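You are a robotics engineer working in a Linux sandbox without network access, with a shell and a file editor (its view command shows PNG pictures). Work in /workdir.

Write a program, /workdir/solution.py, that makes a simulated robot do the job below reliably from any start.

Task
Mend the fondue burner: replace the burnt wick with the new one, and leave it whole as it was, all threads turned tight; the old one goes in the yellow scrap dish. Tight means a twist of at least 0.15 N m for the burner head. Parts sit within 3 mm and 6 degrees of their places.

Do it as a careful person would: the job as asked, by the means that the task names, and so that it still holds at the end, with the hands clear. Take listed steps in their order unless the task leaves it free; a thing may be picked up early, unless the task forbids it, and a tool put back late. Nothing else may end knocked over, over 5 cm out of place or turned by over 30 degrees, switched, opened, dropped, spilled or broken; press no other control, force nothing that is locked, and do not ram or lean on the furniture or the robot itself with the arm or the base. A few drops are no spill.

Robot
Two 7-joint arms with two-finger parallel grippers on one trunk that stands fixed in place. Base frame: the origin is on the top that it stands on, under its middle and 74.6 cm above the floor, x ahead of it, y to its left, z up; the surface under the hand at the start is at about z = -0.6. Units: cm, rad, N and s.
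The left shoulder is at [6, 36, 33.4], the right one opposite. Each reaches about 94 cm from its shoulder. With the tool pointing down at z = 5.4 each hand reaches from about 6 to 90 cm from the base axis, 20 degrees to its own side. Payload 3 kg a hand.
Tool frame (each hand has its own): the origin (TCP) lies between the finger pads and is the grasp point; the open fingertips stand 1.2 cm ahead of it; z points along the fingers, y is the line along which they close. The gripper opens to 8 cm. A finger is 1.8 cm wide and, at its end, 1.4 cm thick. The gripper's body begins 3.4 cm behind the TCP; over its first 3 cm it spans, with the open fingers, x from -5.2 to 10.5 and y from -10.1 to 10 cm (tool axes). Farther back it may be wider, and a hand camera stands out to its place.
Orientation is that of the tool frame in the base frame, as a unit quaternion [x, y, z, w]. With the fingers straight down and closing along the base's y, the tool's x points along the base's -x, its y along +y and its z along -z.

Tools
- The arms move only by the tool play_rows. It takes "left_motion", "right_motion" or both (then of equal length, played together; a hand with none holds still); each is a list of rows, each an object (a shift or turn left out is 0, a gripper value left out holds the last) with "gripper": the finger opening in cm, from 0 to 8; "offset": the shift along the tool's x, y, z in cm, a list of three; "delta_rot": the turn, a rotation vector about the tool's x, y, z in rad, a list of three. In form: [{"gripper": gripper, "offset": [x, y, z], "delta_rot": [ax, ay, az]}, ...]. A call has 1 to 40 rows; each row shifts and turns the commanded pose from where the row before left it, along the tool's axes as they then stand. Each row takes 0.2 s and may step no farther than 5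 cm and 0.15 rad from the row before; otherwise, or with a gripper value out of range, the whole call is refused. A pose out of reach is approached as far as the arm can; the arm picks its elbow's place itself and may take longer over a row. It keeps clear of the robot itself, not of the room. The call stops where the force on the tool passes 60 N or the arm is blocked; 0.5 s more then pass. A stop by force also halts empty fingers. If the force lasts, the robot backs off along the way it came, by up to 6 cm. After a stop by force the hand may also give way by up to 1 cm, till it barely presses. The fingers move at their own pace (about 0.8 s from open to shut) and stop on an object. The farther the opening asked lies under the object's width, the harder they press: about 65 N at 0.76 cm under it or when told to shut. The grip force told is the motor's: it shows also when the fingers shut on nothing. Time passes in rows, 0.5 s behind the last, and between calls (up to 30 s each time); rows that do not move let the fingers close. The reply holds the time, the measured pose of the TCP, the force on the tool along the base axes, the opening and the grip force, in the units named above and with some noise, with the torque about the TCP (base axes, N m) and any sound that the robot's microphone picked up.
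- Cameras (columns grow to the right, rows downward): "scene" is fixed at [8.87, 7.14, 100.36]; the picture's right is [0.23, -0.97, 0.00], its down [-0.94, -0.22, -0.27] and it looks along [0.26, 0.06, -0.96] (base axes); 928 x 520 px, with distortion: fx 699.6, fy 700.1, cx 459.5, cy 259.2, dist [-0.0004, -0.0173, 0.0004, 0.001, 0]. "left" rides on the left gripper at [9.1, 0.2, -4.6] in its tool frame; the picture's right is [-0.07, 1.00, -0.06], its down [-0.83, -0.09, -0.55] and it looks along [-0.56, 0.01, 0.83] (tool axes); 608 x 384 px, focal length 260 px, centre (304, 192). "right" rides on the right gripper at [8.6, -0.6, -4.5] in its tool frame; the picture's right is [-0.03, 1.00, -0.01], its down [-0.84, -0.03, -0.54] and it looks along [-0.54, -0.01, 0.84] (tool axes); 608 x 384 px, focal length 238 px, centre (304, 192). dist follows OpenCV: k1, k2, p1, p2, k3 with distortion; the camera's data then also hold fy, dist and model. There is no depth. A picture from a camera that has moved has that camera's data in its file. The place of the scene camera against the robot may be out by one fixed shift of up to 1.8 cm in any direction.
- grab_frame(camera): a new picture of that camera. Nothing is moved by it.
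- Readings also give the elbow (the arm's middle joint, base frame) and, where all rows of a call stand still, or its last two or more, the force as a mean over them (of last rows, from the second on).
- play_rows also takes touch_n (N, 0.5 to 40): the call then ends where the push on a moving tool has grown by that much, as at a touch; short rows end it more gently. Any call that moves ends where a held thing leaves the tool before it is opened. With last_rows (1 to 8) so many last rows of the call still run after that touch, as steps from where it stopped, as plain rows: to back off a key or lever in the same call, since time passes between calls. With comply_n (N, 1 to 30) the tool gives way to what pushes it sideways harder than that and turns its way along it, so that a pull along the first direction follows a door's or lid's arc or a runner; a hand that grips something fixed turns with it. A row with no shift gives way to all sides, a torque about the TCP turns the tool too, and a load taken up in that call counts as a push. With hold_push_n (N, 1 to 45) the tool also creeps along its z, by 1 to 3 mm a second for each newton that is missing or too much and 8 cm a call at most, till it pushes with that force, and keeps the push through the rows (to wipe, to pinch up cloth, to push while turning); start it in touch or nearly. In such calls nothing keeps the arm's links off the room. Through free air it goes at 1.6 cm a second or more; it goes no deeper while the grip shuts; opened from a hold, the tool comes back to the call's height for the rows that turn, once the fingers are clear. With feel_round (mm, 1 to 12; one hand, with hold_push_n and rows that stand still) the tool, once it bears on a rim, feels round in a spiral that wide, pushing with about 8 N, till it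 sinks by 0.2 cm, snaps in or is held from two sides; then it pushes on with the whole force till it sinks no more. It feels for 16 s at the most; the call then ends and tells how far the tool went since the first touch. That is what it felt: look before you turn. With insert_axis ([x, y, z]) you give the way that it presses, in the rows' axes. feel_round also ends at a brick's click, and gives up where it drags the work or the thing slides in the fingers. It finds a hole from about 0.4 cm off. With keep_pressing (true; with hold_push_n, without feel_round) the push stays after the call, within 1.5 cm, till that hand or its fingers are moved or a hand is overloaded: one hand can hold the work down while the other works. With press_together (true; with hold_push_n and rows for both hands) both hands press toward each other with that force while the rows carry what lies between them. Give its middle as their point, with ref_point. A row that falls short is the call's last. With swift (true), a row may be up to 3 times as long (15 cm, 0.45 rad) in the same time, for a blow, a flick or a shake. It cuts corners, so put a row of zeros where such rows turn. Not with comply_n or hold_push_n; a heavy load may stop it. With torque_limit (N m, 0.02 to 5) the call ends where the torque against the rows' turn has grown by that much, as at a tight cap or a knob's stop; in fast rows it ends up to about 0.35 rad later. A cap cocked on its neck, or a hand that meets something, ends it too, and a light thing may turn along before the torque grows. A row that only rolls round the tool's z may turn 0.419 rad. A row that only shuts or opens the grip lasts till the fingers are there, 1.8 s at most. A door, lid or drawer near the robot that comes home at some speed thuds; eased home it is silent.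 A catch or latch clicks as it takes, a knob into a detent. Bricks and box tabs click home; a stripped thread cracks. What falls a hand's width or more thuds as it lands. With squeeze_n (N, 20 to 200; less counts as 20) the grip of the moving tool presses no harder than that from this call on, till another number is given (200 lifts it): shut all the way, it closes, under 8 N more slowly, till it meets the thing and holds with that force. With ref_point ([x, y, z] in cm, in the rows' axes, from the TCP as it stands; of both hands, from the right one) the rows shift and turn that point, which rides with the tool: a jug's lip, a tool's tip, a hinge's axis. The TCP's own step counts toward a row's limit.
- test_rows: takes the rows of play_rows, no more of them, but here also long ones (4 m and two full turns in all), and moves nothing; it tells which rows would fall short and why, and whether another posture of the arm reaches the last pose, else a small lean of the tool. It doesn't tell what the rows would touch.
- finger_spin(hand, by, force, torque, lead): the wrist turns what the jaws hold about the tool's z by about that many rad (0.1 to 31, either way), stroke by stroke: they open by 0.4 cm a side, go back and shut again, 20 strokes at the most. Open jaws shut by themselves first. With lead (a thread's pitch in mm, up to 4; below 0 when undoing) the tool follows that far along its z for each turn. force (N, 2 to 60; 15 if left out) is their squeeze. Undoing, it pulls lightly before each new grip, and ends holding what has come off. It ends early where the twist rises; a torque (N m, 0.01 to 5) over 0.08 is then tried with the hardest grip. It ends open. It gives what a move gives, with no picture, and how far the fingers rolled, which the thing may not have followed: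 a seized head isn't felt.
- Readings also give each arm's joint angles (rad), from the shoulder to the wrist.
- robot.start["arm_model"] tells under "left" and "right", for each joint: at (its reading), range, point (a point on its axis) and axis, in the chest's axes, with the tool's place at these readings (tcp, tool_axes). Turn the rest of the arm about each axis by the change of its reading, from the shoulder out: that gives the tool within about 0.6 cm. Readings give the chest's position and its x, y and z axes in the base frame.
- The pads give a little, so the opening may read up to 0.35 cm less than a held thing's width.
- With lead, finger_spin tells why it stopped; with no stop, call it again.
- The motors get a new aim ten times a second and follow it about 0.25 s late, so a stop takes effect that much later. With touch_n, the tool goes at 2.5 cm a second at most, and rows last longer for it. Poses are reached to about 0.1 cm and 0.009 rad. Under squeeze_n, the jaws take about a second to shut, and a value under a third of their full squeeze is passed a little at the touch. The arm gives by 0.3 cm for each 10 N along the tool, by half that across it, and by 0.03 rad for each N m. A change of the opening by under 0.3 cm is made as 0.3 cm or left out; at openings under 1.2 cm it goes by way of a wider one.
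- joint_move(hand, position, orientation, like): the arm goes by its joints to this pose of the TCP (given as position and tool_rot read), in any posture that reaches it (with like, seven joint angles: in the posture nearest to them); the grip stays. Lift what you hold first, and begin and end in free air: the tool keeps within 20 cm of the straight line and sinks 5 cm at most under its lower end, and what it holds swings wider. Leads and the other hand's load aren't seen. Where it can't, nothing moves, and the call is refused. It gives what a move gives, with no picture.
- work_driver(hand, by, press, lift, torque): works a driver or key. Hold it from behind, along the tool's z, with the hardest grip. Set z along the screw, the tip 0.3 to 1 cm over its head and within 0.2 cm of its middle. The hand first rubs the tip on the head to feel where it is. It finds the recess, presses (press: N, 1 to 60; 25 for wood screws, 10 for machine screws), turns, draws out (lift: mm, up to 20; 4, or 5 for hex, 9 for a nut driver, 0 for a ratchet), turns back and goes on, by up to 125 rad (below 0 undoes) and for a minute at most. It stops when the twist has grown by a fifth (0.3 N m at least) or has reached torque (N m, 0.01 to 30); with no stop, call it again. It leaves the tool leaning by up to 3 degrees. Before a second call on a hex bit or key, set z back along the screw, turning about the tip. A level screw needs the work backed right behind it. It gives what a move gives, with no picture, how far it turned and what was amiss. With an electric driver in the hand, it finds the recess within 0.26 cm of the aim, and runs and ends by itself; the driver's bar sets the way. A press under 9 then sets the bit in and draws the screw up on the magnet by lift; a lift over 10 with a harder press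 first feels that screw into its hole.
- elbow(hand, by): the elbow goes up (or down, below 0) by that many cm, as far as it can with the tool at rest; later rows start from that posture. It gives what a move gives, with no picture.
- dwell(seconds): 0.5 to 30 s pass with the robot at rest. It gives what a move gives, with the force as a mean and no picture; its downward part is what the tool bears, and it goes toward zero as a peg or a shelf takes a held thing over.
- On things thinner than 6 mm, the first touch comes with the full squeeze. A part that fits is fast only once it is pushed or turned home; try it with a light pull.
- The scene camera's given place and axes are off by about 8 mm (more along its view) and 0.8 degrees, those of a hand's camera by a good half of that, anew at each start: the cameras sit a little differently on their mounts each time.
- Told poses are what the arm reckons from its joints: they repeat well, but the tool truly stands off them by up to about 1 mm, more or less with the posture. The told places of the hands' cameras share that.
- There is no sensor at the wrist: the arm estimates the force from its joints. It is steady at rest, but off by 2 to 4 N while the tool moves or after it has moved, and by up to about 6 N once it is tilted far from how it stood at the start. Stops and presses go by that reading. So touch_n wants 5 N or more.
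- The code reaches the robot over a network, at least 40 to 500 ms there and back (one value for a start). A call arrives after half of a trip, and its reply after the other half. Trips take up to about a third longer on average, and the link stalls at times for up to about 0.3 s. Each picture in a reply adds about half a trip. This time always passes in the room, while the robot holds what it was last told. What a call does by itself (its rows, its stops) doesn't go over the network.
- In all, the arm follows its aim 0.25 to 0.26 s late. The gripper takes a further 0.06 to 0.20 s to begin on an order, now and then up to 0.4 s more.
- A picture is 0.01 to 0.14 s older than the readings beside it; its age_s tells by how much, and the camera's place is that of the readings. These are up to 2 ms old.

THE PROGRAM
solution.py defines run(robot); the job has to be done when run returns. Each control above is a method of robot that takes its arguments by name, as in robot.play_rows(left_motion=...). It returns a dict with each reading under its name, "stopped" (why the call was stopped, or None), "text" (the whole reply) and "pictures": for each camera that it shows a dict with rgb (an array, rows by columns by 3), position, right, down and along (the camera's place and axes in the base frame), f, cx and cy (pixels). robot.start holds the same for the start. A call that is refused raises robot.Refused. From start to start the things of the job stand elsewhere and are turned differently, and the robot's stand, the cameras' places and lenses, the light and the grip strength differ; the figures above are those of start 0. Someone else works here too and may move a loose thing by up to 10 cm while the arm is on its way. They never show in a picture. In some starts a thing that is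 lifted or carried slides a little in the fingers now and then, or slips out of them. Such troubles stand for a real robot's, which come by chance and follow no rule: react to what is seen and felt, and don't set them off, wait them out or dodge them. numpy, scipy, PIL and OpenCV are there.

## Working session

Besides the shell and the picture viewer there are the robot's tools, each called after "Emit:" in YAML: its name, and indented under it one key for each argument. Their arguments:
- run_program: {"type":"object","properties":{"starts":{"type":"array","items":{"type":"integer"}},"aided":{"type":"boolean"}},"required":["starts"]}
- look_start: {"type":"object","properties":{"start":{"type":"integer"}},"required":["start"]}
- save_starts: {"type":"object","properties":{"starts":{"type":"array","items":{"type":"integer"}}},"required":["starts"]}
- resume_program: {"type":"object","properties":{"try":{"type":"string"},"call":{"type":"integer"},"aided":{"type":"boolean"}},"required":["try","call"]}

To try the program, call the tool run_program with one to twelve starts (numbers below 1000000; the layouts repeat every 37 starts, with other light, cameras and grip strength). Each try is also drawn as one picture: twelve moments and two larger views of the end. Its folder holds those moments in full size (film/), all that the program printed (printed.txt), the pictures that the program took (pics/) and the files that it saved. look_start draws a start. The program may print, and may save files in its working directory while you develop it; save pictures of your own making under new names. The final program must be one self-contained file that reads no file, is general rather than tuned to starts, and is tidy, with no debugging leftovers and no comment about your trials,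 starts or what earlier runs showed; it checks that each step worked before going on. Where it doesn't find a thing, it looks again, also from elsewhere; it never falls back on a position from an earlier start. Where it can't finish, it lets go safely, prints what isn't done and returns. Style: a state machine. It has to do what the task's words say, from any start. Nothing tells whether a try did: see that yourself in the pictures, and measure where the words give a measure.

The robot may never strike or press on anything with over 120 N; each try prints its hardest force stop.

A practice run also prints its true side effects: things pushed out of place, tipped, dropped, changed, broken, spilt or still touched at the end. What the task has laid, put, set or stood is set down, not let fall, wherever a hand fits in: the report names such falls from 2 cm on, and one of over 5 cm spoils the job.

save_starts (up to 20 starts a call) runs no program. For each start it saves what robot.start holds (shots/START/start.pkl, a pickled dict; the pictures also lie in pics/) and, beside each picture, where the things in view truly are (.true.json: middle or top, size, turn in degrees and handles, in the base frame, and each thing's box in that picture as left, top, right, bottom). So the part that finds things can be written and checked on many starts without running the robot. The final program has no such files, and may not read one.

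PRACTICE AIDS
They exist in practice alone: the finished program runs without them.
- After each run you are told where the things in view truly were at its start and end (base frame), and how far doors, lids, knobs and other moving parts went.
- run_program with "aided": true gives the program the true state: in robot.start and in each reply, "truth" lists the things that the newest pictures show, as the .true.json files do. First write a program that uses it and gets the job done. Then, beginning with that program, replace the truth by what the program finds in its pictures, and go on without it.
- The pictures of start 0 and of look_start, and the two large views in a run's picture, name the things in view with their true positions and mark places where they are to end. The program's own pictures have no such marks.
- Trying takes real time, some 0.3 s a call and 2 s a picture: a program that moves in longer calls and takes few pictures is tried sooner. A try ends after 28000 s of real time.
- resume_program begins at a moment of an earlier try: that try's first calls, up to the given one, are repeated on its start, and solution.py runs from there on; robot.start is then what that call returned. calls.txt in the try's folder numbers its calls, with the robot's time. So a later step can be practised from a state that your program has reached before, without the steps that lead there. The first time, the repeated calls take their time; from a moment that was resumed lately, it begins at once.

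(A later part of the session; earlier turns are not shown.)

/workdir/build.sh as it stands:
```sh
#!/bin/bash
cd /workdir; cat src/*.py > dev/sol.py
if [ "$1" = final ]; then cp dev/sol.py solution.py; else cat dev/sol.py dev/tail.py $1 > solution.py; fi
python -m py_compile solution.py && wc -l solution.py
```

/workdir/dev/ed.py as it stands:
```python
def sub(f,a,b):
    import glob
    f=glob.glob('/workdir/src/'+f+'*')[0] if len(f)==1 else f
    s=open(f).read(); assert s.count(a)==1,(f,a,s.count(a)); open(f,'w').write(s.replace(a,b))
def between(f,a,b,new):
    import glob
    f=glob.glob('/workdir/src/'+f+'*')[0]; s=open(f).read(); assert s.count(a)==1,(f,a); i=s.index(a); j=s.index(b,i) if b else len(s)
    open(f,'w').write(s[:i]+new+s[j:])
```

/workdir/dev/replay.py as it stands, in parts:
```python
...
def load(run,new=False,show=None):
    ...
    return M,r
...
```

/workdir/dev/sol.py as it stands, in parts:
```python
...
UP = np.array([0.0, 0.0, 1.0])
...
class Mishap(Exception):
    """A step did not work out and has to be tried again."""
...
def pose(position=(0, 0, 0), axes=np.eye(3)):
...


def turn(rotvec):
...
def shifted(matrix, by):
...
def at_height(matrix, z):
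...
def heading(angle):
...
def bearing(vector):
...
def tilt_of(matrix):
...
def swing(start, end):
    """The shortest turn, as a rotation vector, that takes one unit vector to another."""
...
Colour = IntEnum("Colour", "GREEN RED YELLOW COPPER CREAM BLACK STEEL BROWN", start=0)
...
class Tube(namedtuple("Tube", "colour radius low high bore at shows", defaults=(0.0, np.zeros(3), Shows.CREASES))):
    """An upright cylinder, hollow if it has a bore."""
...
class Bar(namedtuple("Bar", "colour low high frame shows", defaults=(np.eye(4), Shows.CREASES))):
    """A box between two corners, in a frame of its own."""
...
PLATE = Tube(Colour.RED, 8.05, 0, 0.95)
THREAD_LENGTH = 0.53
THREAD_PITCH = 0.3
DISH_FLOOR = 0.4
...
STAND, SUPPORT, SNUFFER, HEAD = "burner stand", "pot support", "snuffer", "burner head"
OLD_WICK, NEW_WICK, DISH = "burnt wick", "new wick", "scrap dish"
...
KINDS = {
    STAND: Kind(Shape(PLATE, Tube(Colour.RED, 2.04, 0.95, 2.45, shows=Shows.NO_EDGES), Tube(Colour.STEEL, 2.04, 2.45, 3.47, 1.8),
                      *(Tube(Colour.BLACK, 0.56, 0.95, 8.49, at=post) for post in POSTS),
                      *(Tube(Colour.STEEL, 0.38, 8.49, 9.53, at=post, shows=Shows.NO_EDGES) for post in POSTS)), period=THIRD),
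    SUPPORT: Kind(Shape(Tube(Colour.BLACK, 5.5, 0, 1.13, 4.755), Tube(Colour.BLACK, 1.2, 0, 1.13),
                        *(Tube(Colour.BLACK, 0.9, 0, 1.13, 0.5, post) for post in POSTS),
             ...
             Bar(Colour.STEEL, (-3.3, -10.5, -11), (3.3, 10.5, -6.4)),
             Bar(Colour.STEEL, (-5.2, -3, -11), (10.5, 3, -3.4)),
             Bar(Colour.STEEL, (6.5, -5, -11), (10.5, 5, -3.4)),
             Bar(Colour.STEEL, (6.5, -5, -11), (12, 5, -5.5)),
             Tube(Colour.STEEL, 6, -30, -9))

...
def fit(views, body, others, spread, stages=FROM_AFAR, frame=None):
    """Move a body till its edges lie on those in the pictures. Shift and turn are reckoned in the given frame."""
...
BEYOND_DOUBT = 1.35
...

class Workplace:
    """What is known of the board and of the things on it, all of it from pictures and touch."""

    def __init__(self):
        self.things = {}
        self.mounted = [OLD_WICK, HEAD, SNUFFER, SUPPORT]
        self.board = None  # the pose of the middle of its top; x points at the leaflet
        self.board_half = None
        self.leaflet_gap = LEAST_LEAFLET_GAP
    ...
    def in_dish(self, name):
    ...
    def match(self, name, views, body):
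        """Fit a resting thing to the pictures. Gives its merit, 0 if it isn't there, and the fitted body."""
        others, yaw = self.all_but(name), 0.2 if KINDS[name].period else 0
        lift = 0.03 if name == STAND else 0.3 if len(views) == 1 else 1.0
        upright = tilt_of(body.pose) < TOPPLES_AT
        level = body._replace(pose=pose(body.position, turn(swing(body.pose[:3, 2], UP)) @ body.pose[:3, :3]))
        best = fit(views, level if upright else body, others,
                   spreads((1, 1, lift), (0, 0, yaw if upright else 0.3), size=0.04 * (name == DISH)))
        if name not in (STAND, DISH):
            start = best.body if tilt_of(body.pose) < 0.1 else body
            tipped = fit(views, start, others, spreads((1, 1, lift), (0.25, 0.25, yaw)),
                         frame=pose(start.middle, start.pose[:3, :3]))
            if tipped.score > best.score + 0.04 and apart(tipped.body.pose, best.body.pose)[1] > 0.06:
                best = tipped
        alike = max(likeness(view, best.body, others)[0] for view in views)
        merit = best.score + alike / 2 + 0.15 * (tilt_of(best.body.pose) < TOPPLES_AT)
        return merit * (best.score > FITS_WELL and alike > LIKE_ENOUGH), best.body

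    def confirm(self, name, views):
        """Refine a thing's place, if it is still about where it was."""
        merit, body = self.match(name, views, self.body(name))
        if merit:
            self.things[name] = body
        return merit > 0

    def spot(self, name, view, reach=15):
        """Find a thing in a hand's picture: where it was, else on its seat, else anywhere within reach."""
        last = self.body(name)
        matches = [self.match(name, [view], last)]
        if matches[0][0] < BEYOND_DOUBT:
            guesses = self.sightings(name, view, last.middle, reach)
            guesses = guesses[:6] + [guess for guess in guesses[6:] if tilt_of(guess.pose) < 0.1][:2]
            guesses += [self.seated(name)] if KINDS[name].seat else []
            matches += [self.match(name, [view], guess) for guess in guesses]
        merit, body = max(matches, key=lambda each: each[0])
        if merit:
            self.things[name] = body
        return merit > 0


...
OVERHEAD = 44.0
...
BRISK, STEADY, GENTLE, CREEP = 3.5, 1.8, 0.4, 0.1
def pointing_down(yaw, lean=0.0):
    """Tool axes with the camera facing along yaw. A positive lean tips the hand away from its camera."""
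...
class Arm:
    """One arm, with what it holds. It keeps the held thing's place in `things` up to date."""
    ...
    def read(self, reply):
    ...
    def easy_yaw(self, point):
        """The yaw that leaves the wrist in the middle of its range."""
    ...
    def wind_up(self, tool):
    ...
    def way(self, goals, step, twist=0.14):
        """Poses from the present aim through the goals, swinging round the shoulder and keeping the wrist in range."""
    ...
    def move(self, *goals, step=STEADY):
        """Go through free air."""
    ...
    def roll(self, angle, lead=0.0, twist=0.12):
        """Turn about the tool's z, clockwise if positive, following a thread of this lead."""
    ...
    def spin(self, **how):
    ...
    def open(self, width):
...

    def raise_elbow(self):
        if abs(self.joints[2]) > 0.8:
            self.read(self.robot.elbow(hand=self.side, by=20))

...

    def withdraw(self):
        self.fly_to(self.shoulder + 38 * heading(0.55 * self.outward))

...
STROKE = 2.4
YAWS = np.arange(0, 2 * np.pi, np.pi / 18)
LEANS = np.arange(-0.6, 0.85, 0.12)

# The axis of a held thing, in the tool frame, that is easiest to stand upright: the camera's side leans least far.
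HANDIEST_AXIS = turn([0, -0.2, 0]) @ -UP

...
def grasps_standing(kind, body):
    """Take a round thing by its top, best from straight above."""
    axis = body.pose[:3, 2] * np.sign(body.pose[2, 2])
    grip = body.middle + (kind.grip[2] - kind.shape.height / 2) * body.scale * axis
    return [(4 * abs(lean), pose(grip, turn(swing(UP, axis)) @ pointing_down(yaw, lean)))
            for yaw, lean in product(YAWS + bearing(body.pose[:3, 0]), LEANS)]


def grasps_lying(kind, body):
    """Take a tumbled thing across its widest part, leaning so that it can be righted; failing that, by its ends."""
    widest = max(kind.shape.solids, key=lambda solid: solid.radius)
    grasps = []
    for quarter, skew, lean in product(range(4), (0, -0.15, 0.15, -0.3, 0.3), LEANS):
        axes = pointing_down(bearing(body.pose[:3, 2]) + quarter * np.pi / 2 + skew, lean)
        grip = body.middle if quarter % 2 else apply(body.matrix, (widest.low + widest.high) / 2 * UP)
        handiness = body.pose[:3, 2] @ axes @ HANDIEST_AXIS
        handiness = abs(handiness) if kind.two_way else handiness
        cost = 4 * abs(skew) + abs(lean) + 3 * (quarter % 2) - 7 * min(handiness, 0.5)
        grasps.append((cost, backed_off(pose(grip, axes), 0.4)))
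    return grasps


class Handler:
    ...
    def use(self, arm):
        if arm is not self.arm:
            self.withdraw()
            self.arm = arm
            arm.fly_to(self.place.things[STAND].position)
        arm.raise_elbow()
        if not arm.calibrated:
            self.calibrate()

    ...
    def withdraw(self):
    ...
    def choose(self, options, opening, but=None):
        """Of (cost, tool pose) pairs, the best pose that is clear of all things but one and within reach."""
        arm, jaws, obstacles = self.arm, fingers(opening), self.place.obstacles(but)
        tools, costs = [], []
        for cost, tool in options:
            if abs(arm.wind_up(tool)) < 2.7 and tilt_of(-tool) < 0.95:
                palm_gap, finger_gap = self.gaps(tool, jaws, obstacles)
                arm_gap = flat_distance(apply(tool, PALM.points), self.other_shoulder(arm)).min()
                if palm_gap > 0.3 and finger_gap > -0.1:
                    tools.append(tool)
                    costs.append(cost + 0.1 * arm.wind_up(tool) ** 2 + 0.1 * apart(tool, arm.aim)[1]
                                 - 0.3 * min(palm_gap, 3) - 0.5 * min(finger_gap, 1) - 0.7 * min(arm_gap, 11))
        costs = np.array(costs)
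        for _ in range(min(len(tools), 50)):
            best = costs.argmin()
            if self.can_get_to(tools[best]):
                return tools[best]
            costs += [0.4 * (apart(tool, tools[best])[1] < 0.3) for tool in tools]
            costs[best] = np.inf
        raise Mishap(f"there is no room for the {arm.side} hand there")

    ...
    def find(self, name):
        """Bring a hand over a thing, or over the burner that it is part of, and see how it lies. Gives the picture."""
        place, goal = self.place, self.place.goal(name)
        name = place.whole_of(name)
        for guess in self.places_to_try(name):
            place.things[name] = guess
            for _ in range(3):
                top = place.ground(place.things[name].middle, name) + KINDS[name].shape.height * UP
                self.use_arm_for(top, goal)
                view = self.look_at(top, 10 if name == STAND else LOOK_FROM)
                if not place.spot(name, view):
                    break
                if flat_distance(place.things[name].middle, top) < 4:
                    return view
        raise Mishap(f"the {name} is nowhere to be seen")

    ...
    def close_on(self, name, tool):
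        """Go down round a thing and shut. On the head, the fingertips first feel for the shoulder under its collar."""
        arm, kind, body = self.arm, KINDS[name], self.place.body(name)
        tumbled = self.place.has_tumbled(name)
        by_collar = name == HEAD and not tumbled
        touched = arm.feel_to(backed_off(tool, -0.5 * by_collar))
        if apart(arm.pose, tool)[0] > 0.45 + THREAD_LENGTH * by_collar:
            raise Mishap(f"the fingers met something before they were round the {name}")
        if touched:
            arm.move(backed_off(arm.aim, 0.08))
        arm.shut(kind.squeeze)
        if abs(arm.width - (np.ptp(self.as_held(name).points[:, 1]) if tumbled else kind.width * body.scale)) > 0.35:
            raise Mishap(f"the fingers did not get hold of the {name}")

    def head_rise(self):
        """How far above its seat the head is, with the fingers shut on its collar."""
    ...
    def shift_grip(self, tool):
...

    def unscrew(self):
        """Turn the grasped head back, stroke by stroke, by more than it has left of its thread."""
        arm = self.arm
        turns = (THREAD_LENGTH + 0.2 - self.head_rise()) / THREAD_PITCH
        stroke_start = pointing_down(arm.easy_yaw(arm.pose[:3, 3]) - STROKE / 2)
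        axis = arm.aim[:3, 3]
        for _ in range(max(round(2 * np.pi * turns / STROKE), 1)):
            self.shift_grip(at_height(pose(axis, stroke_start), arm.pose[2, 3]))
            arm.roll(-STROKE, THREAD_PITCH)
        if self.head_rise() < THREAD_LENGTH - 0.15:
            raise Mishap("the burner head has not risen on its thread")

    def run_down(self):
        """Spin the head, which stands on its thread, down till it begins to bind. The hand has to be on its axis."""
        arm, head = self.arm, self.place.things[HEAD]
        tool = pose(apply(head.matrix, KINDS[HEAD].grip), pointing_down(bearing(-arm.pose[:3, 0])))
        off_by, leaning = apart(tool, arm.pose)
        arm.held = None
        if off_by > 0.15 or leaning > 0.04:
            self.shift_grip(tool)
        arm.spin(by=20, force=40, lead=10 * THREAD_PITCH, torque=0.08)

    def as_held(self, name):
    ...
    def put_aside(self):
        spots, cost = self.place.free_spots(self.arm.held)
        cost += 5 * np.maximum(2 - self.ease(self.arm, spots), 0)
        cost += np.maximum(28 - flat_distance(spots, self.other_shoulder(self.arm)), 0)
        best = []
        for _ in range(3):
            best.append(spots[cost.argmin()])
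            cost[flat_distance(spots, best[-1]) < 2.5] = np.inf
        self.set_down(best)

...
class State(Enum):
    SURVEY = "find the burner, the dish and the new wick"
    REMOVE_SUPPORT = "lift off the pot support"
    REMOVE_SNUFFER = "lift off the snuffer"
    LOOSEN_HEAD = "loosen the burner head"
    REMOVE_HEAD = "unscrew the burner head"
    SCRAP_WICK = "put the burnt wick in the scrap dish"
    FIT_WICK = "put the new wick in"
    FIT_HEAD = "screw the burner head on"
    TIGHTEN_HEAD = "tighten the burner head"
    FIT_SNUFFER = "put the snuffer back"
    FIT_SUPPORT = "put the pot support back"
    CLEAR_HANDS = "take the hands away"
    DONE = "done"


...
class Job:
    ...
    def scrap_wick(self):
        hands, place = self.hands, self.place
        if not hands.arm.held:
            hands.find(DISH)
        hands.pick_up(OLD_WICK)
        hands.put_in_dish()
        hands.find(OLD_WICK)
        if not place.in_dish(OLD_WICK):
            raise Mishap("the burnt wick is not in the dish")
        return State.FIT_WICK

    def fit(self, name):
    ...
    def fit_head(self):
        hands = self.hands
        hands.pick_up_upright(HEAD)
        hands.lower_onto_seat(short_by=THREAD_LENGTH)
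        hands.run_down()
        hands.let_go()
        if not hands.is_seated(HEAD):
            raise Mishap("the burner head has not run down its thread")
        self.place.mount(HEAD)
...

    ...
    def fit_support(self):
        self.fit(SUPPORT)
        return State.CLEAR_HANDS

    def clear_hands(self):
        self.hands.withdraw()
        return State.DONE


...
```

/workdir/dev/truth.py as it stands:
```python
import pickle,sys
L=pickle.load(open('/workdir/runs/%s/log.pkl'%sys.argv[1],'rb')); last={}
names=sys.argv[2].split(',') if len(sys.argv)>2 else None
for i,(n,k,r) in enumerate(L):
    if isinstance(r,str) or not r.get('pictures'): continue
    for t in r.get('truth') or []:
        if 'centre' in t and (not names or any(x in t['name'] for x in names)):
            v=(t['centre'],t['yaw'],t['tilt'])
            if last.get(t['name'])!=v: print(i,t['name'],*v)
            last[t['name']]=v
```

View /workdir/pics/m.png

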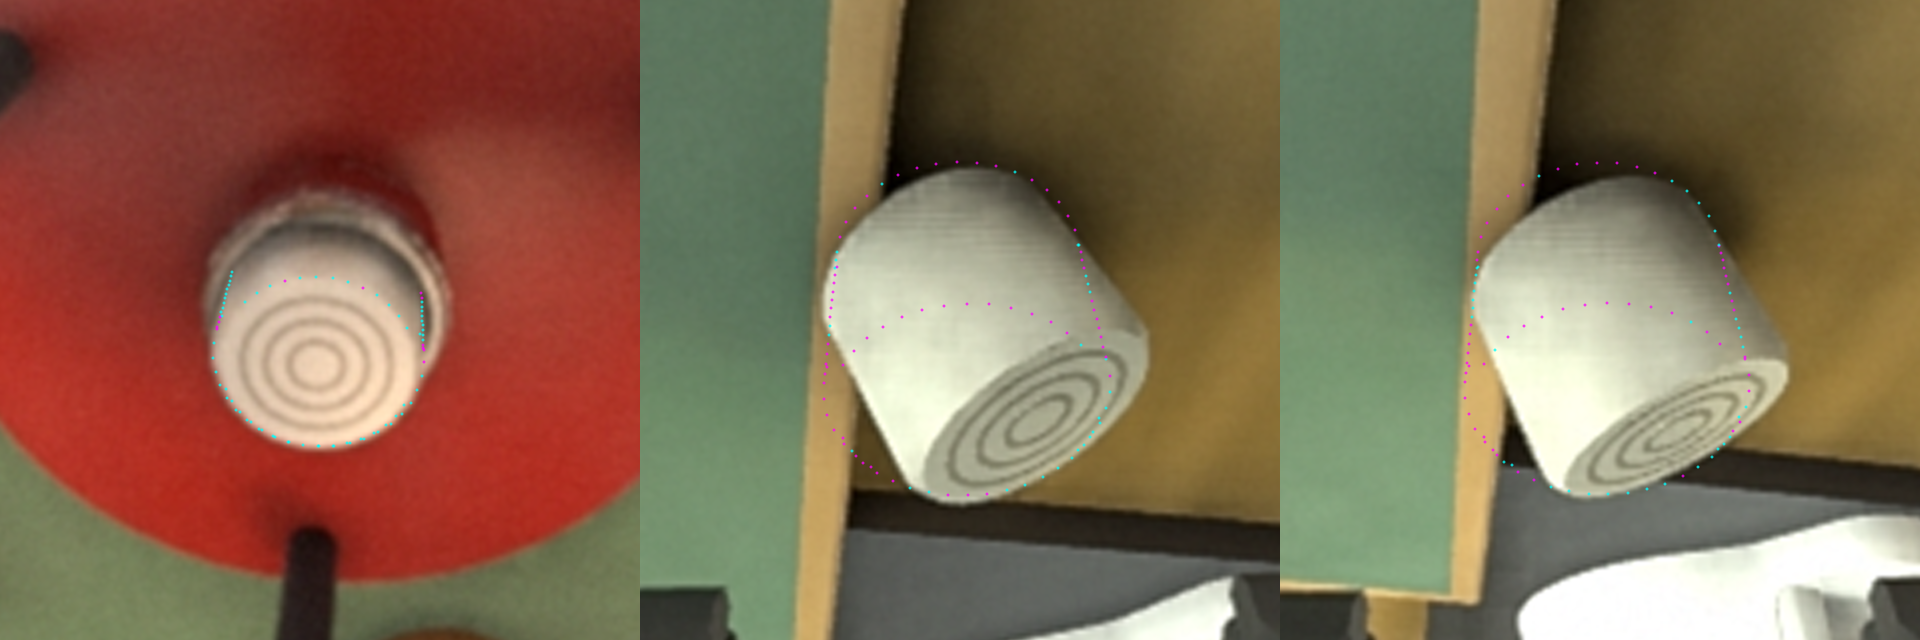

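```bash
cd /workdir && python - <<'E'
import pickle,numpy as np
for run in ('024_start17','024_start19','024_start4','024_start10','024_start33'):
    L=pickle.load(open('/workdir/runs/%s/log.pkl'%run,'rb'))
    for h in('left','right'):
        R=[(i,r[h+'_joint angles'],r[h+'_elbow']) for i,(n,k,r) in enumerate(L) if isinstance(r,dict) and h+'_elbow' in r]
        print(run,h,'lowest elbow',min(R,key=lambda x:x[2][2])[::2],'max j3',max(R,key=lambda x:abs(x[1][2])))
    print([r['stopped'] for n,k,r in L if n=='finger_spin'], sum(n=='elbow' for n,k,r in L))
E
```

```text
024_start17 left lowest elbow (63, [24.2, 17.5, 53.29]) max j3 (96, [-0.077, -0.073, 0.937, 2.831, 0.161, 0.356, -1.241], [9.1, 29.58, 65.29])
024_start17 right lowest elbow (208, [4.9, -6.19, 46.7]) max j3 (181, [-1.667, -0.576, 2.847, 1.714, 0.204, 0.883, -0.654], [10.71, -12.5, 55.59])
[] 11
024_start19 left lowest elbow (24, [22.11, 13.41, 50.68]) max j3 (177, [0.344, -0.773, -0.66, 2.325, -0.447, 1.485, -0.374], [-8.68, 46.59, 60.62])
024_start19 right lowest elbow (204, [28.11, -37.99, 57.4]) max j3 (6, [0.047, -0.232, 0.579, 2.351, -0.059, 1.225, -0.63], [5.19, -31.48, 65.7])
['the twist at the wrist rose to the torque asked for'] 0
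024_start4 left lowest elbow (78, [21.89, 12.29, 49.29]) max j3 (493, [-1.225, -0.548, 2.553, 2.337, 0.749, 0.443, -2.093], [2.8, 13.5, 56.8])
024_start4 right lowest elbow (219, [21.99, -12.0, 48.81]) max j3 (247, [0.799, 0.304, 0.63, 2.232, -0.284, 0.677, -0.466], [13.5, -21.28, 61.6])
[None] 3
024_start10 left lowest elbow (449, [-7.3, 59.59, 51.7]) max j3 (449, [-2.316, 1.136, 2.29, 2.272, -0.759, 1.756, -0.047], [-7.3, 59.59, 51.7])
024_start10 right lowest elbow (205, [24.69, -12.5, 46.09]) max j3 (162, [0.103, 0.278, 1.004, 2.545, -0.506, 0.499, -1.634], [18.2, -27.71, 62.6])
['the twist at the wrist rose to the torque asked for'] 2
024_start33 left lowest elbow (475, [23.6, 14.99, 51.19]) max j3 (488, [-0.042, 0.04, 1.108, 2.817, -0.127, 0.312, -1.19], [11.32, 28.8, 64.81])
024_start33 right lowest elbow (257, [18.42, -9.9, 48.6]) max j3 (354, [0.497, -0.862, -0.747, 2.313, -0.538, 1.541, -0.276], [-8.99, -50.5, 58.6])
['the twist at the wrist rose to the torque asked for'] 1
```

```bash
cd /workdir && python - <<'E'
import pickle,numpy as np
for run,h,a,b in (('024_start17','right',160,182),('024_start10','left',425,450),('024_start4','left',484,494)):
    L=pickle.load(open('/workdir/runs/%s/log.pkl'%run,'rb')); last=None
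    for i in range(a,b):
        n,k,r=L[i]
        if n in('play_rows','elbow') and (last is None or np.abs(np.subtract(last,r[h+'_joint angles']))[:3].max()>0.15): last=r[h+'_joint angles']; print(i,n,r[h+'_position'],last)
    print()
E
```

```text
160 play_rows [38.48, -55.88, 43.84] [-2.508, 0.958, 2.337, 2.297, -0.627, 1.611, -0.183]
175 play_rows [31.11, 9.31, 44.21] [-1.288, 0.195, 2.416, 1.948, -0.129, 1.34, -0.7]
179 play_rows [29.17, 27.02, 16.81] [-1.358, -0.675, 2.475, 1.695, 0.496, 0.949, -0.822]
181 elbow [29.17, 26.99, 16.79] [-1.667, -0.576, 2.847, 1.714, 0.204, 0.883, -0.654]

426 play_rows [22.86, -13.33, 6.42] [0.393, 0.609, 0.782, 2.255, -0.824, 0.588, -0.63]
435 play_rows [21.5, 3.55, 13.95] [-0.986, 0.318, 1.972, 2.827, -0.604, 0.518, -0.693]
443 play_rows [21.54, 3.67, 10.81] [-0.749, 0.138, 1.772, 2.845, -0.405, 0.347, -0.829]
445 play_rows [21.56, 3.68, 14.87] [-1.031, 0.36, 2.018, 2.826, -0.634, 0.565, -0.67]
447 play_rows [21.55, 3.77, 21.81] [-1.171, 0.613, 2.217, 2.78, -0.644, 0.869, -0.639]
449 play_rows [38.32, 55.96, 43.84] [-2.316, 1.136, 2.29, 2.272, -0.759, 1.756, -0.047]

485 play_rows [22.29, -10.75, 17.05] [-1.018, -0.164, 2.265, 2.407, 0.216, 0.639, -1.365]
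489 play_rows [22.4, -10.71, 6.77] [-1.243, -0.449, 2.55, 2.374, 0.59, 0.457, -1.981]
```

```bash
cd /workdir && cat > dev/rises.py <<'E'
import pickle,sys,numpy as np
for run in sys.argv[1:]:
    L=pickle.load(open('/workdir/runs/%s/log.pkl'%run,'rb')); out=[]; z0=None; t=None
    for i,(n,k,r) in enumerate(L):
        if isinstance(r,str): continue
        h='left' if 'left_motion' in k or k.get('hand')=='left' else 'right'
        if n=='finger_spin': out.append('[%.2f spin %s %.2f]'%(L[i-1][2][h+'_position'][2]-z0,r['text'].split('rolled: ')[1][:4],r[h+'_position'][2]-z0))
        if n!='play_rows': continue
        if k.get('touch_n') and r['stopped']: t=r[h+'_position'][2]
        if 'squeeze_n' in k and 2.3<r[h+'_width']<2.75 and r[h+'_position'][2]>6:
            z0=t if z0 is None else z0; out.append('%.2f'%(t-z0))
    s=[t['size'][0] for t in L[0][2].get('truth',[]) if t['name']=='burner head']
    print(run,s,' '.join(out))
E
python dev/rises.py 017_start0 017_start9 017_start17 017_start19 017_start4 024_start17 024_start19 024_start4 024_start10 024_start33; python - <<'E'
import pickle
L=pickle.load(open('/workdir/runs/024_start19/log.pkl','rb'))
j=[r['right_joint angles'][0] for n,k,r in L if n=='play_rows']; print(min(j),max(j))
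E
python dev/truth.py 024_start19 leaflet
```

```text
017_start0 [5.0] 0.00 0.04 0.03 0.13 0.26 0.37 0.50 0.46 [0.59 spin 10.9 0.05] 0.02
017_start9 [5.1] 0.00 0.05 0.03 0.15 0.26 0.39 0.48 0.49 [0.56 spin 9.32 0.03] 0.01
017_start17 [5.1] 0.00 0.02 0.03 0.15 0.25 0.36 0.37 0.37
017_start19 [5.0] 0.00 0.04 0.06 0.14 0.26 0.38 0.47 0.47
017_start4 [5.1] 0.00 0.02 0.00 0.12 0.23 0.36 0.48
024_start17 [5.1] 0.00 0.02 0.04 0.11 0.23 0.37 0.37 0.39
024_start19 [5.0] 0.00 0.04 0.05 0.14 0.26 0.36 0.47 0.47 [0.54 spin 9.58 0.08] 0.01
024_start4 [5.1] 0.00 0.04 0.02 0.15 0.25 0.40 0.50 0.54 [0.62 spin 15.5 0.09] -0.12
024_start10 [4.9] 0.00 0.06 0.03 0.12 0.25 0.36 0.43 [0.51 spin 8.60 0.18] 0.01
024_start33 [4.9] 0.00 0.04 0.02 0.12 0.21 0.30 0.36 0.36 0.36 0.37 0.37 0.38 [0.48 spin 7.81 0.14] 0.02
-0.508 0.4
0 fondue burner leaflet [33.8, -50.2, 12.5] 149.0 0
9 fondue burner leaflet [33.9, -50.1, 12.5] 149.0 0
```

```bash
cd /workdir && python dev/replay.py 024_start19 -c 295,312 | grep bear | cut -c1-100; cat > dev/x1.py <<'E'
def run(robot):
    st=dict(robot.start); st['arm_model']={'right':{'point':[[6,-36,0]]},'left':{'point':[[6,36,0]]}}
    class R:
        start=st; test_rows=robot.test_rows; play_rows=robot.play_rows
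    arm=Arm(R,'left',{})
    for _ in range(5): arm.roll(0.2,twist=0.04); print(round(arm.twist,2),end=' ')
    arm.open(4); arm.move(shifted(arm.aim,(0,0,15))); robot.grab_frame(camera='left')
E
./build.sh dev/x1.py
```

```text
310 t694 l bear<tighten_head [37.94, -20.87, 7.16] F [0.4, -0.7, 8.4] Tz 0.54 w 2.51 j3,7 0.281 -1.1
1586 solution.py
```

Emit:
resume_program:
  try: "024_start19"
  call: 310
  aided: true

```text
start 19: the program ran to its end; ended at 712 s after 9 calls; force stops 0; side effects: none; picture: runs/028_start19/film.png
truly, at the start (base frame, cm): new wick middle [56.1, -22.6, 1.8], turned 36.0 degrees; snuffer middle [37.9, -20.7, 7.2], turned 149.0 degrees; pot support middle [37.4, -21.7, 9.5], turned 149.0 degrees; burner head middle [37.9, -20.7, 4.8], turned 149.0 degrees; yellow scrap dish top [58.8, -34.7, 0.8], turned 144.0 degrees; fondue burner leaflet middle [33.8, -50.2, 12.5], turned 149.0 degrees; burner stand middle [37.9, -20.7, 5.2], turned 149.0 degrees; green work board middle [37.9, -20.7, -0.2], turned 149.0 degrees; scrap dish middle [58.8, -34.7, 1.5], turned -36.0 degrees
truly, at the end (base frame, cm): new wick middle [38.0, -20.9, 3.8], turned 55.0 degrees; snuffer middle [33.0, -7.4, 1.8], turned 150.0 degrees; pot support middle [19.4, -7.5, 1.0], turned 170.0 degrees; burner head middle [38.0, -20.9, 4.8], turned 14.0 degrees; burnt wick middle [58.9, -34.7, 2.2], turned 133.0 degrees; yellow scrap dish top [58.8, -34.7, 0.8], turned 144.0 degrees; burner stand middle [38.0, -20.9, 5.2], turned 92.0 degrees; green work board middle [37.9, -20.7, -0.2], turned 149.0 degrees; fondue burner leaflet middle [33.9, -50.1, 12.5], turned 149.0 degrees; scrap dish middle [58.8, -34.7, 1.5], turned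 -36.0 degrees
0.39 0.38 0.43 0.5 0.41
```

```bash
cd /workdir && python - <<'E'
import sys; sys.path.insert(0,'dev')
from ed import *
between('b',"             Bar(Colour.STEEL, (-5.2, -3, -11)","             Tube(Colour.STEEL, 6, -30","""             Bar(Colour.STEEL, (0, -3, -11), (7.3, 3, -3.4)),
             Bar(Colour.STEEL, (-5.2, -3, -11), (9, 3, -4.45)),
             Bar(Colour.STEEL, (6.5, -5, -11), (10.6, 5, -5.7)),
""")
sub('b',"THREAD_LENGTH = 0.53\n","SHORTEST_THREAD, LONGEST_THREAD = 0.25, 0.6\n")

# arm
between('e',"    def raise_elbow(self):","    def withdraw(self):",'''    def is_contorted(self):
        return abs(self.joints[2]) > 1.0

    def straighten(self):
        """Rows let the shoulder's joints drift against each other. Set them straight again, with the tool at rest."""
        if self.is_contorted():
            swung, wound = bearing(self.aim[:3, 3] - self.shoulder), self.wind_up(self.aim)
            self.read(self.robot.joint_move(hand=self.side, position=self.aim[:3, 3].tolist(),
                                            orientation=Rotation.from_matrix(self.aim[:3, :3]).as_quat().tolist(),
                                            like=[-self.outward * swung, 0, 0, 2.1, 0, 1.1, self.outward * wound - 0.8]))

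    def fly_to(self, point, lean=0.0):
        """Go up, above all that stands on the table, and across."""
        for stop in (self.aim, pose(point, pointing_down(self.easy_yaw(point), lean))):
            self.move(at_height(stop, OVERHEAD), step=BRISK)
            self.straighten()

''')
sub('f','''        if arm is not self.arm:
            self.withdraw()
            self.arm = arm
            arm.fly_to(self.place.things[STAND].position)
        arm.raise_elbow()
''','''        if arm is not self.arm or arm.is_contorted():
            self.withdraw()
            self.arm = arm
            arm.fly_to(self.place.things[STAND].position)
''')
sub('f',"            if abs(arm.wind_up(tool)) < 2.7 and tilt_of(-tool) < 0.95:","            if tilt_of(-tool) < 1.1:")
sub('f',"- 0.7 * min(arm_gap, 11))","- 2 * min(arm_gap, 11))")
sub('f',"palm_gap > 0.3","palm_gap > 0.2")
sub('f',"LEANS = np.arange(-0.6, 0.85, 0.12)","LEANS = np.arange(-0.6, 1.1, 0.15)")
sub('f',"turn([0, -0.2, 0]) @ -UP","turn([0, -0.15, 0]) @ -UP")
sub('f',"pose(grip, turn(swing(UP, axis)) @ pointing_down(yaw, lean)))","pose(grip + 0.3 * abs(lean) * axis, turn(swing(UP, axis)) @ pointing_down(yaw, lean)))")
sub('f',"7 * min(handiness, 0.5)","7 * min(handiness, 0.6)")
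sub('f',"0.45 + THREAD_LENGTH * by_collar","0.45 + LONGEST_THREAD * by_collar")
sub('g',"short_by=THREAD_LENGTH","short_by=LONGEST_THREAD")
sub('f',"cost += np.maximum(28 - flat","cost += 3 * np.maximum(28 - flat")
between('f',"    def unscrew(self):","    def run_down(self):",'''    def unscrew(self):
        """Turn the grasped head back, stroke by stroke, till it has come up its thread and rises no more."""
        arm, risen = self.arm, -np.inf
        stroke_start = pose(arm.aim[:3, 3], pointing_down(arm.easy_yaw(arm.aim[:3, 3]) - STROKE / 2))
        for _ in range(8):
            self.shift_grip(at_height(stroke_start, arm.pose[2, 3]))
            before, risen = risen, self.head_rise()
            if SHORTEST_THREAD < risen < before + 0.55 * THREAD_PITCH * STROKE / (2 * np.pi):
                return arm.roll(-STROKE / 3, THREAD_PITCH)
            arm.roll(-STROKE, THREAD_PITCH)
        raise Mishap("the burner head has not come up its thread")

''')
sub('f','''        arm.spin(by=20, force=40, lead=10 * THREAD_PITCH, torque=0.08)
''','''        for _ in range(3):
            arm.spin(by=16, force=40, lead=10 * THREAD_PITCH, torque=0.08)
            if arm.stopped:
                break
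''')

# vision
between('d',"    def confirm(self","    def spot(self",'''    def confirm(self, name, views):
        """Refine a thing's place, if it is still about where it was. If in doubt, try it tipped every way."""
        last = self.body(name)
        matches = [self.match(name, views, last)]
        if matches[0][0] < BEYOND_DOUBT and not KINDS[name].period:
            about_middle = pose(-last.shape.height / 2 * last.scale * UP)
            matches += [self.match(name, views, last._replace(pose=pose(last.middle, axes) @ about_middle))
                        for axes in ways_to_tip(KINDS[name])]
        return self.accept(name, matches)

    def accept(self, name, matches):
        merit, body = max(matches, key=lambda each: each[0])
        if merit:
            self.things[name] = body
        return merit > 0

''')
sub('d','''            matches += [self.match(name, [view], guess) for guess in guesses]
        merit, body = max(matches, key=lambda each: each[0])
        if merit:
            self.things[name] = body
        return merit > 0
''','''            matches += [self.match(name, [view], guess) for guess in guesses]
        return self.accept(name, matches)
''')
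sub('d','''class Workplace:''','''def ways_to_tip(kind):
    tilts = (0.5, 1.2) if kind.two_way else (0.5, 1.4, 2.1)
    return [turn(tilt * heading(yaw)) for tilt in tilts for yaw in np.arange(0, 2 * np.pi, np.pi / (3 if tilt < 1 else 5))]


class Workplace:''')
sub('d',"tipped.score > best.score + 0.04","tipped.score > best.score + 0.07")

# machine
sub('g','''    CLEAR_HANDS = "take the hands away"
''','''    INSPECT = "look the work over"
    CLEAR_HANDS = "take the hands away"
''')
sub('g','''        self.fit(SUPPORT)
        return State.CLEAR_HANDS
''','''        self.fit(SUPPORT)
        return State.INSPECT

    def inspect(self):
        self.hands.find(STAND)
        return State.CLEAR_HANDS if self.is_scrapped() else State.SCRAP_WICK
''')
sub('g','''        hands.find(OLD_WICK)
        if not place.in_dish(OLD_WICK):
            raise Mishap("the burnt wick is not in the dish")
        return State.FIT_WICK
''','''        if not self.is_scrapped():
            raise Mishap("the burnt wick is not in the dish")
        return State.INSPECT if SUPPORT in place.mounted else State.FIT_WICK

    def is_scrapped(self):
        self.place.spot(DISH, self.hands.find(OLD_WICK))
        return self.place.in_dish(OLD_WICK)
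''')
E
./build.sh
```

```text
1608 solution.py
```

Emit:
run_program:
  starts: [17,41,16,26,22,29,2,3]
  aided: true

```text
start 17: the program ran to its end; ended at 905 s after 540 calls; force stops 0; side effects: none; picture: runs/029_start17/film.png
truly, at the start (base frame, cm): new wick middle [11.7, 23.9, 1.0], turned -154.0 degrees; snuffer middle [31.0, 9.1, 7.6], turned -82.0 degrees; pot support middle [32.2, 9.3, 10.0], turned -82.0 degrees; burner head middle [31.0, 9.1, 5.1], turned -82.0 degrees; yellow scrap dish top [29.2, 27.0, 1.1], turned -172.0 degrees; fondue burner leaflet middle [57.9, 17.5, 12.8], turned -79.0 degrees; burner stand middle [31.0, 9.1, 5.6], turned -82.0 degrees; green work board middle [31.0, 9.1, 0.1], turned -82.0 degrees; scrap dish middle [29.2, 27.0, 1.7], turned 8.0 degrees
truly, at the end (base frame, cm): snuffer middle [31.0, 9.3, 7.6], turned -23.0 degrees; pot support middle [32.1, 9.4, 10.0], turned -82.0 degrees; burner head middle [31.0, 9.3, 5.1], turned 143.0 degrees; burnt wick middle [29.2, 27.2, 2.5], turned -90.0 degrees; yellow scrap dish top [29.2, 27.1, 1.1], turned -172.0 degrees
Trying to put the new wick in: the new wick can't be taken upright.
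Trying to put the new wick in: the new wick is no longer where it was.
tight 49 -0.08 52 47 36 53 48 58
The new wick is in, the burner is whole with its head tight, and the burnt wick is in the dish.
calls 541 cpu 73

start 41: the program ran to its end; ended at 648 s after 367 calls; force stops 0; side effects: none; picture: runs/029_start41/film.png
truly, at the start (base frame, cm): new wick middle [12.8, 18.4, 1.1], turned -30.0 degrees; snuffer middle [29.1, 1.8, 7.3], turned -89.0 degrees; pot support middle [30.2, 1.9, 9.7], turned -89.0 degrees; burner head middle [29.1, 1.8, 4.8], turned -89.0 degrees; yellow scrap dish top [30.2, 26.7, 0.7], turned 6.0 degrees; fondue burner leaflet middle [58.3, 10.9, 12.4], turned -89.0 degrees; scrap dish middle [30.2, 26.7, 1.4], turned -174.0 degrees
truly, at the end (base frame, cm): new wick middle [12.8, 18.4, 1.1], turned -30.0 degrees; snuffer middle [23.3, -11.2, 1.7], turned -130.0 degrees; pot support middle [34.7, -21.1, 0.9], turned -90.0 degrees; burner head middle [33.3, -9.1, 2.2], turned -82.0 degrees; burnt wick middle [30.1, 26.7, 2.2], turned -70.0 degrees; yellow scrap dish top [30.2, 26.7, 0.7], turned 6.0 degrees; scrap dish middle [30.2, 26.7, 1.4], turned -174.0 degrees; burner stand middle [29.1, 1.9, 5.2], turned -88.0 degrees; green work board middle [29.1, 1.8, -0.3], turned -89.0 degrees
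Trying to put the new wick in: the right hand did not get to where it was sent: out of reach.
Trying to put the new wick in: the right hand did not get to where it was sent: out of reach.
Trying to put the new wick in: the right hand did not get to where it was sent: out of reach.
Trying to put the new wick in: the right hand did not get to where it was sent: out of reach.
Trying to put the new wick in: the right hand did not get to where it was sent: out of reach.
Trying to put the new wick in: the right hand did not get to where it was sent: out of reach.
Trying to put the new wick in: the right hand did not get to where it was sent: out of reach.
Trying to put the new wick in: the right hand did not get to where it was sent: out of reach.
While getting clear: the right hand did not get to where it was sent: out of reach.
Not done: put the new wick in; screw the burner head on; tighten the burner head; put the snuffer back; put the pot support back; look the work over; take the hands away.
calls 368 cpu 49

start 16: the program ran to its end; ended at 636 s after 394 calls; force stops 0; side effects: none; picture: runs/029_start16/film.png
truly, at the start (base frame, cm): new wick middle [55.7, -19.8, 1.9], turned 86.0 degrees; snuffer middle [37.8, -20.7, 7.2], turned 148.0 degrees; pot support middle [37.2, -21.6, 9.5], turned 148.0 degrees; burner head middle [37.8, -20.7, 4.8], turned 148.0 degrees; yellow scrap dish top [54.9, -35.0, 0.8], turned 142.0 degrees; fondue burner leaflet middle [35.8, -51.5, 12.5], turned 147.0 degrees; scrap dish middle [54.9, -35.0, 1.5], turned -38.0 degrees; burner stand middle [37.8, -20.7, 5.2], turned 148.0 degrees; green work board middle [37.8, -20.7, -0.1], turned 148.0 degrees
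truly, at the end (base frame, cm): snuffer middle [37.9, -20.8, 7.2], turned 137.0 degrees; pot support middle [37.3, -21.8, 9.5], turned 148.0 degrees; burner head middle [37.9, -20.8, 4.8], turned -52.0 degrees; burnt wick middle [55.0, -35.1, 2.3], turned 131.0 degrees; yellow scrap dish top [54.9, -35.0, 0.8], turned 142.0 degrees; fondue burner leaflet middle [35.8, -51.5, 12.5], turned 147.0 degrees
Trying to put the burnt wick in the scrap dish: the burnt wick did not come down on the spot.
tight 31 0.02 35 37 42 43 52 60
The new wick is in, the burner is whole with its head tight, and the burnt wick is in the dish.
calls 395 cpu 47

start 26: the program ran to its end; ended at 638 s after 376 calls; force stops 2, the hardest at 64 N; side effects: none; picture: runs/029_start26/film.png
truly, at the start (base frame, cm): new wick middle [63.2, -23.4, 1.6], turned 96.0 degrees; snuffer middle [36.5, -20.7, 6.8], turned 146.0 degrees; pot support middle [35.9, -21.7, 9.1], turned 146.0 degrees; burner head middle [36.5, -20.7, 4.5], turned 146.0 degrees; yellow scrap dish top [54.7, -32.7, 0.6], turned 31.0 degrees; fondue burner leaflet middle [42.2, -57.4, 12.3], turned 145.0 degrees; burner stand middle [36.5, -20.7, 4.9], turned 146.0 degrees; green work board middle [36.5, -20.7, -0.4], turned 146.0 degrees; scrap dish middle [54.7, -32.7, 1.2], turned -149.0 degrees
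truly, at the end (base frame, cm): new wick middle [36.4, -20.7, 3.5], turned 159.0 degrees; snuffer middle [36.5, -20.7, 6.8], turned 142.0 degrees; pot support middle [35.7, -21.5, 9.1], turned 143.0 degrees; burner head middle [36.4, -20.7, 4.5], turned 70.0 degrees; burnt wick middle [54.6, -32.7, 2.0], turned 110.0 degrees; yellow scrap dish top [54.7, -32.7, 0.6], turned 31.0 degrees; fondue burner leaflet middle [42.2, -57.4, 12.3], turned 145.0 degrees
Trying to loosen the burner head: the turn was stopped in row 11 (right hand): the force on the tool passed its limit at 63 N (the readings are from after the stop); the commanded pose is now the measured one.
tight 14 -0.03 3 9 14 24 50 64
The new wick is in, the burner is whole with its head tight, and the burnt wick is in the dish.
calls 377 cpu 63

start 22: the program ran to its end; ended at 668 s after 400 calls; force stops 0; side effects: none; picture: runs/029_start22/film.png
truly, at the start (base frame, cm): new wick middle [15.6, 19.5, 1.3], turned 37.0 degrees; snuffer middle [33.7, 6.8, 8.0], turned -82.0 degrees; pot support middle [34.9, 7.0, 10.4], turned -82.0 degrees; burner head middle [33.7, 6.8, 5.5], turned -82.0 degrees; yellow scrap dish top [29.4, 28.0, 1.5], turned -77.0 degrees; fondue burner leaflet middle [59.4, 23.7, 13.1], turned -84.0 degrees
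truly, at the end (base frame, cm): snuffer middle [33.8, 6.9, 8.0], turned -22.0 degrees; pot support middle [34.9, 7.0, 10.4], turned -81.0 degrees; burner head middle [33.8, 6.8, 5.5], turned 102.0 degrees; burnt wick middle [29.5, 28.1, 2.9], turned -73.0 degrees; yellow scrap dish top [29.4, 28.0, 1.5], turned -77.0 degrees
tight 20 0.02 8 8 11 37 49 78
Trying to put the pot support back: the pot support is no longer where it was.
The new wick is in, the burner is whole with its head tight, and the burnt wick is in the dish.
calls 401 cpu 54

start 29: the program ran to its end; ended at 680 s after 409 calls; force stops 0; side effects: none; picture: runs/029_start29/film.png
truly, at the start (base frame, cm): new wick middle [26.2, 19.7, 2.1], turned -54.0 degrees; snuffer middle [31.7, 2.1, 7.6], turned -104.0 degrees; pot support middle [32.8, 1.8, 10.0], turned -104.0 degrees; burner head middle [31.7, 2.1, 5.1], turned -104.0 degrees; yellow scrap dish top [38.7, 25.9, 1.0], turned -99.0 degrees; scrap dish middle [38.7, 25.9, 1.6], turned 81.0 degrees; fondue burner leaflet middle [61.0, 7.1, 12.7], turned -101.0 degrees; burner stand middle [31.7, 2.1, 5.5], turned -104.0 degrees; green work board middle [31.7, 2.1, 0.0], turned -104.0 degrees
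truly, at the end (base frame, cm): snuffer middle [31.5, 2.3, 7.6], turned -151.0 degrees; pot support middle [32.6, 2.0, 10.0], turned -105.0 degrees; burner head middle [31.5, 2.3, 5.1], turned 72.0 degrees; burnt wick middle [38.6, 25.9, 2.5], turned -90.0 degrees; yellow scrap dish top [38.7, 25.9, 1.0], turned -99.0 degrees
tight 25 -0.02 36 41 35 45 51 60
The new wick is in, the burner is whole with its head tight, and the burnt wick is in the dish.
calls 410 cpu 48

start 2: the program ran to its end; ended at 656 s after 383 calls; force stops 0; side effects: none; picture: runs/029_start2/film.png
truly, at the start (base frame, cm): new wick middle [20.9, 17.7, 1.0], turned -131.0 degrees; snuffer middle [34.7, -2.8, 7.4], turned -96.0 degrees; pot support middle [35.8, -2.9, 9.6], turned -96.0 degrees; burner head middle [34.7, -2.8, 5.0], turned -96.0 degrees; yellow scrap dish top [38.0, 21.0, 1.1], turned -100.0 degrees; fondue burner leaflet middle [65.6, 17.6, 12.9], turned -97.0 degrees; scrap dish middle [38.0, 21.0, 1.8], turned 80.0 degrees; burner stand middle [34.7, -2.8, 5.4], turned -96.0 degrees; green work board middle [34.7, -2.8, 0.2], turned -96.0 degrees
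truly, at the end (base frame, cm): snuffer middle [34.9, -2.7, 7.4], turned -70.0 degrees; pot support middle [35.9, -2.9, 9.6], turned -100.0 degrees; burner head middle [34.8, -2.7, 5.0], turned -79.0 degrees; burnt wick middle [38.0, 21.0, 2.5], turned -89.0 degrees; yellow scrap dish top [38.0, 21.0, 1.1], turned -100.0 degrees
tight 24 -0.01 0 6 6 16 50 62
The new wick is in, the burner is whole with its head tight, and the burnt wick is in the dish.
calls 384 cpu 46

start 3: the program ran to its end; ended at 683 s after 400 calls; force stops 0; side effects: none; picture: runs/029_start3/film.png
truly, at the start (base frame, cm): new wick middle [27.7, 25.7, 1.7], turned 9.0 degrees; snuffer middle [33.6, 0.8, 6.9], turned -103.0 degrees; pot support middle [34.6, 0.5, 9.1], turned -103.0 degrees; burner head middle [33.6, 0.8, 4.5], turned -103.0 degrees; yellow scrap dish top [39.4, 24.3, 0.7], turned -91.0 degrees; fondue burner leaflet middle [63.8, 7.4, 12.4], turned -99.0 degrees; scrap dish middle [39.4, 24.3, 1.3], turned 89.0 degrees; burner stand middle [33.6, 0.8, 4.9], turned -103.0 degrees; green work board middle [33.6, 0.8, -0.3], turned -103.0 degrees
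truly, at the end (base frame, cm): snuffer middle [33.4, 0.5, 6.9], turned -76.0 degrees; pot support middle [34.5, 0.2, 9.1], turned -106.0 degrees; burner head middle [33.4, 0.5, 4.5], turned -13.0 degrees; burnt wick middle [39.5, 24.2, 2.1], turned -90.0 degrees; yellow scrap dish top [39.4, 24.3, 0.7], turned -91.0 degrees
tight 22 0.17 12 8 9 32 51 72
The new wick is in, the burner is whole with its head tight, and the burnt wick is in the dish.
calls 401 cpu 43
```

```bash
cd /workdir; cp solution.py dev/solution_029.py; python dev/replay.py 029_start41 -c 0,999 > /tmp/c41.txt; n=$(grep -n ">>>" /tmp/c41.txt | head -1 | cut -d: -f1); sed -n "$((n-14)),$((n+14))p" /tmp/c41.txt | cut -c1-230
```

```text
220 grab right look<look<look_at<find<is_scrapped<scrap_wick
221 test right right hand would fall short: row 4, 5 (row 4: the arm would meet the other arm; short by 0.9 cm and 0.0 rad; no clear posture reaches the last pose from here; it does wit
222 test right right hand would fall short: row 4, 5 (row 4: the arm would meet the other arm; short by 0.8 cm and 0.0 rad; no clear posture reaches the last pose from here; it does wit
223 test right right hand would fall short: row 4, 5 (row 4: the arm would meet the other arm; short by 0.7 cm and 0.0 rad; no clear posture reaches the last pose from here; it does wit
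224 test right right hand would fall short: row 4, 5 (row 4: the arm would meet the other arm; short by 0.8 cm and 0.0 rad; no clear posture reaches the last pose from here; it does wit
226 test right right hand would fall short: row 9, 10, 11, 12, 13, 14, 15, 16 (row 9: the arm would meet the other arm; short by 0.6 cm and 0.052 rad; another posture of the arm reaches
227 t451 r move<travel<look_at<find [11.34, 15.3, 15.59] F [0.0, 0.5, 0.2] Tz 0.11 w 4.43 j3,7 0.253 -2.347  
228 grab right look<look<look_at<find<grasp<pick_up
229 t454 r open<grasp<pick_up<pick_up_upright<fit [11.34, 15.29, 15.58] F [0.2, 0.5, -0.1] Tz 0.11 w 4.84 j3,7 0.253 -2.347  
231 test right right hand would fall short: row 6, 7, 8, 9, 10, 11 (row 6: the arm would meet the other arm; short by 1.1 cm and 0.244 rad; another posture of the arm reaches the last p
232 t464 r move<travel<grasp<pick_up [13.28, 18.36, 6.24] F [-0.1, -0.4, 0.0] Tz 0.06 w 4.84 j3,7 0.15 -0.48  
233 grab right look<look<grasp<pick_up<pick_up_upright<fit
235 test right right hand would fall short: row 4, 5, 6, 7 (row 4: the arm would meet the other arm; short by 0.4 cm and 0.087 rad; another posture of the arm reaches the last pose)
236 t474 r move<travel<grasp<pick_up [11.78, 15.11, 21.48] F [-0.4, -3.1, -0.2] Tz 0.16 w 4.84 j3,7 0.508 -0.166  ['right hand out of reach, approached as far as the arm can: row 21 (row 21: the arm would meet the other arm; short
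   >>> 236 Trying to put the new wick in: the right hand did not get to where it was sent: out of reach.
237 test right right hand would fall short: row 3, 4 (row 3: the arm would meet the other arm; short by 0.8 cm and 0.0 rad; no clear posture reaches the last pose from here; it does wit
238 test right right hand would fall short: row 4, 5 (row 4: the arm would meet the other arm; short by 1.0 cm and 0.0 rad; no clear posture reaches the last pose from here; it does wit
239 test right right hand would fall short: row 4, 5 (row 4: the arm would meet the other arm; short by 0.8 cm and 0.0 rad; no clear posture reaches the last pose from here; it does wit
240 test right right hand would fall short: row 4, 5 (row 4: the arm would meet the other arm; short by 0.8 cm and 0.0 rad; no clear posture reaches the last pose from here; it does wit
242 test right right hand would fall short: row 2, 3, 4, 5, 6, 7, 8, 9, 10, 11, 12, 13, 14, 15, 16, 17, 18 (row 2: the arm would meet the other arm; short by 0.0 cm and 0.105 rad; anoth
243 t483 r move<travel<look_at<find [11.14, 15.3, 15.53] F [0.1, -0.4, 0.8] Tz 0.06 w 4.84 j3,7 0.038 -2.391  
244 grab right look<look<look_at<find<grasp<pick_up
245 test right right hand would fall short: row 6, 7, 8 (row 6: the arm would meet the robot's body; short by 1.2 cm and 0.244 rad; another posture of the arm reaches the last pose)
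246 test right right hand would fall short: row 6, 7, 8 (row 6: the arm would meet the robot's body; short by 2.1 cm and 0.506 rad; another posture of the arm reaches the last pose)
247 test right right hand would fall short: row 7, 8, 9, 10 (row 7: the arm would meet the robot's body; short by 1.3 cm and 0.419 rad; another posture of the arm reaches the last pose)
248 test right right hand would fall short: row 6, 7, 8, 9 (row 6: the arm would meet the robot's body; short by 1.0 cm and 0.279 rad; another posture of the arm reaches the last pose)
249 test right right hand would fall short: row 5, 6, 7 (row 5: the arm would meet the robot's body; short by 1.3 cm and 0.262 rad; another posture of the arm reaches the last pose)
250 test right right hand would fall short: row 6, 7, 8 (row 6: the arm would meet the robot's body; short by 1.7 cm and 0.367 rad; another posture of the arm reaches the last pose)
252 test right right hand would fall short: row 11, 12, 13, 14, 15, 16 (row 11: the arm would meet the other arm; short by 1.8 cm and 0.105 rad; another posture of the arm reaches the l
```

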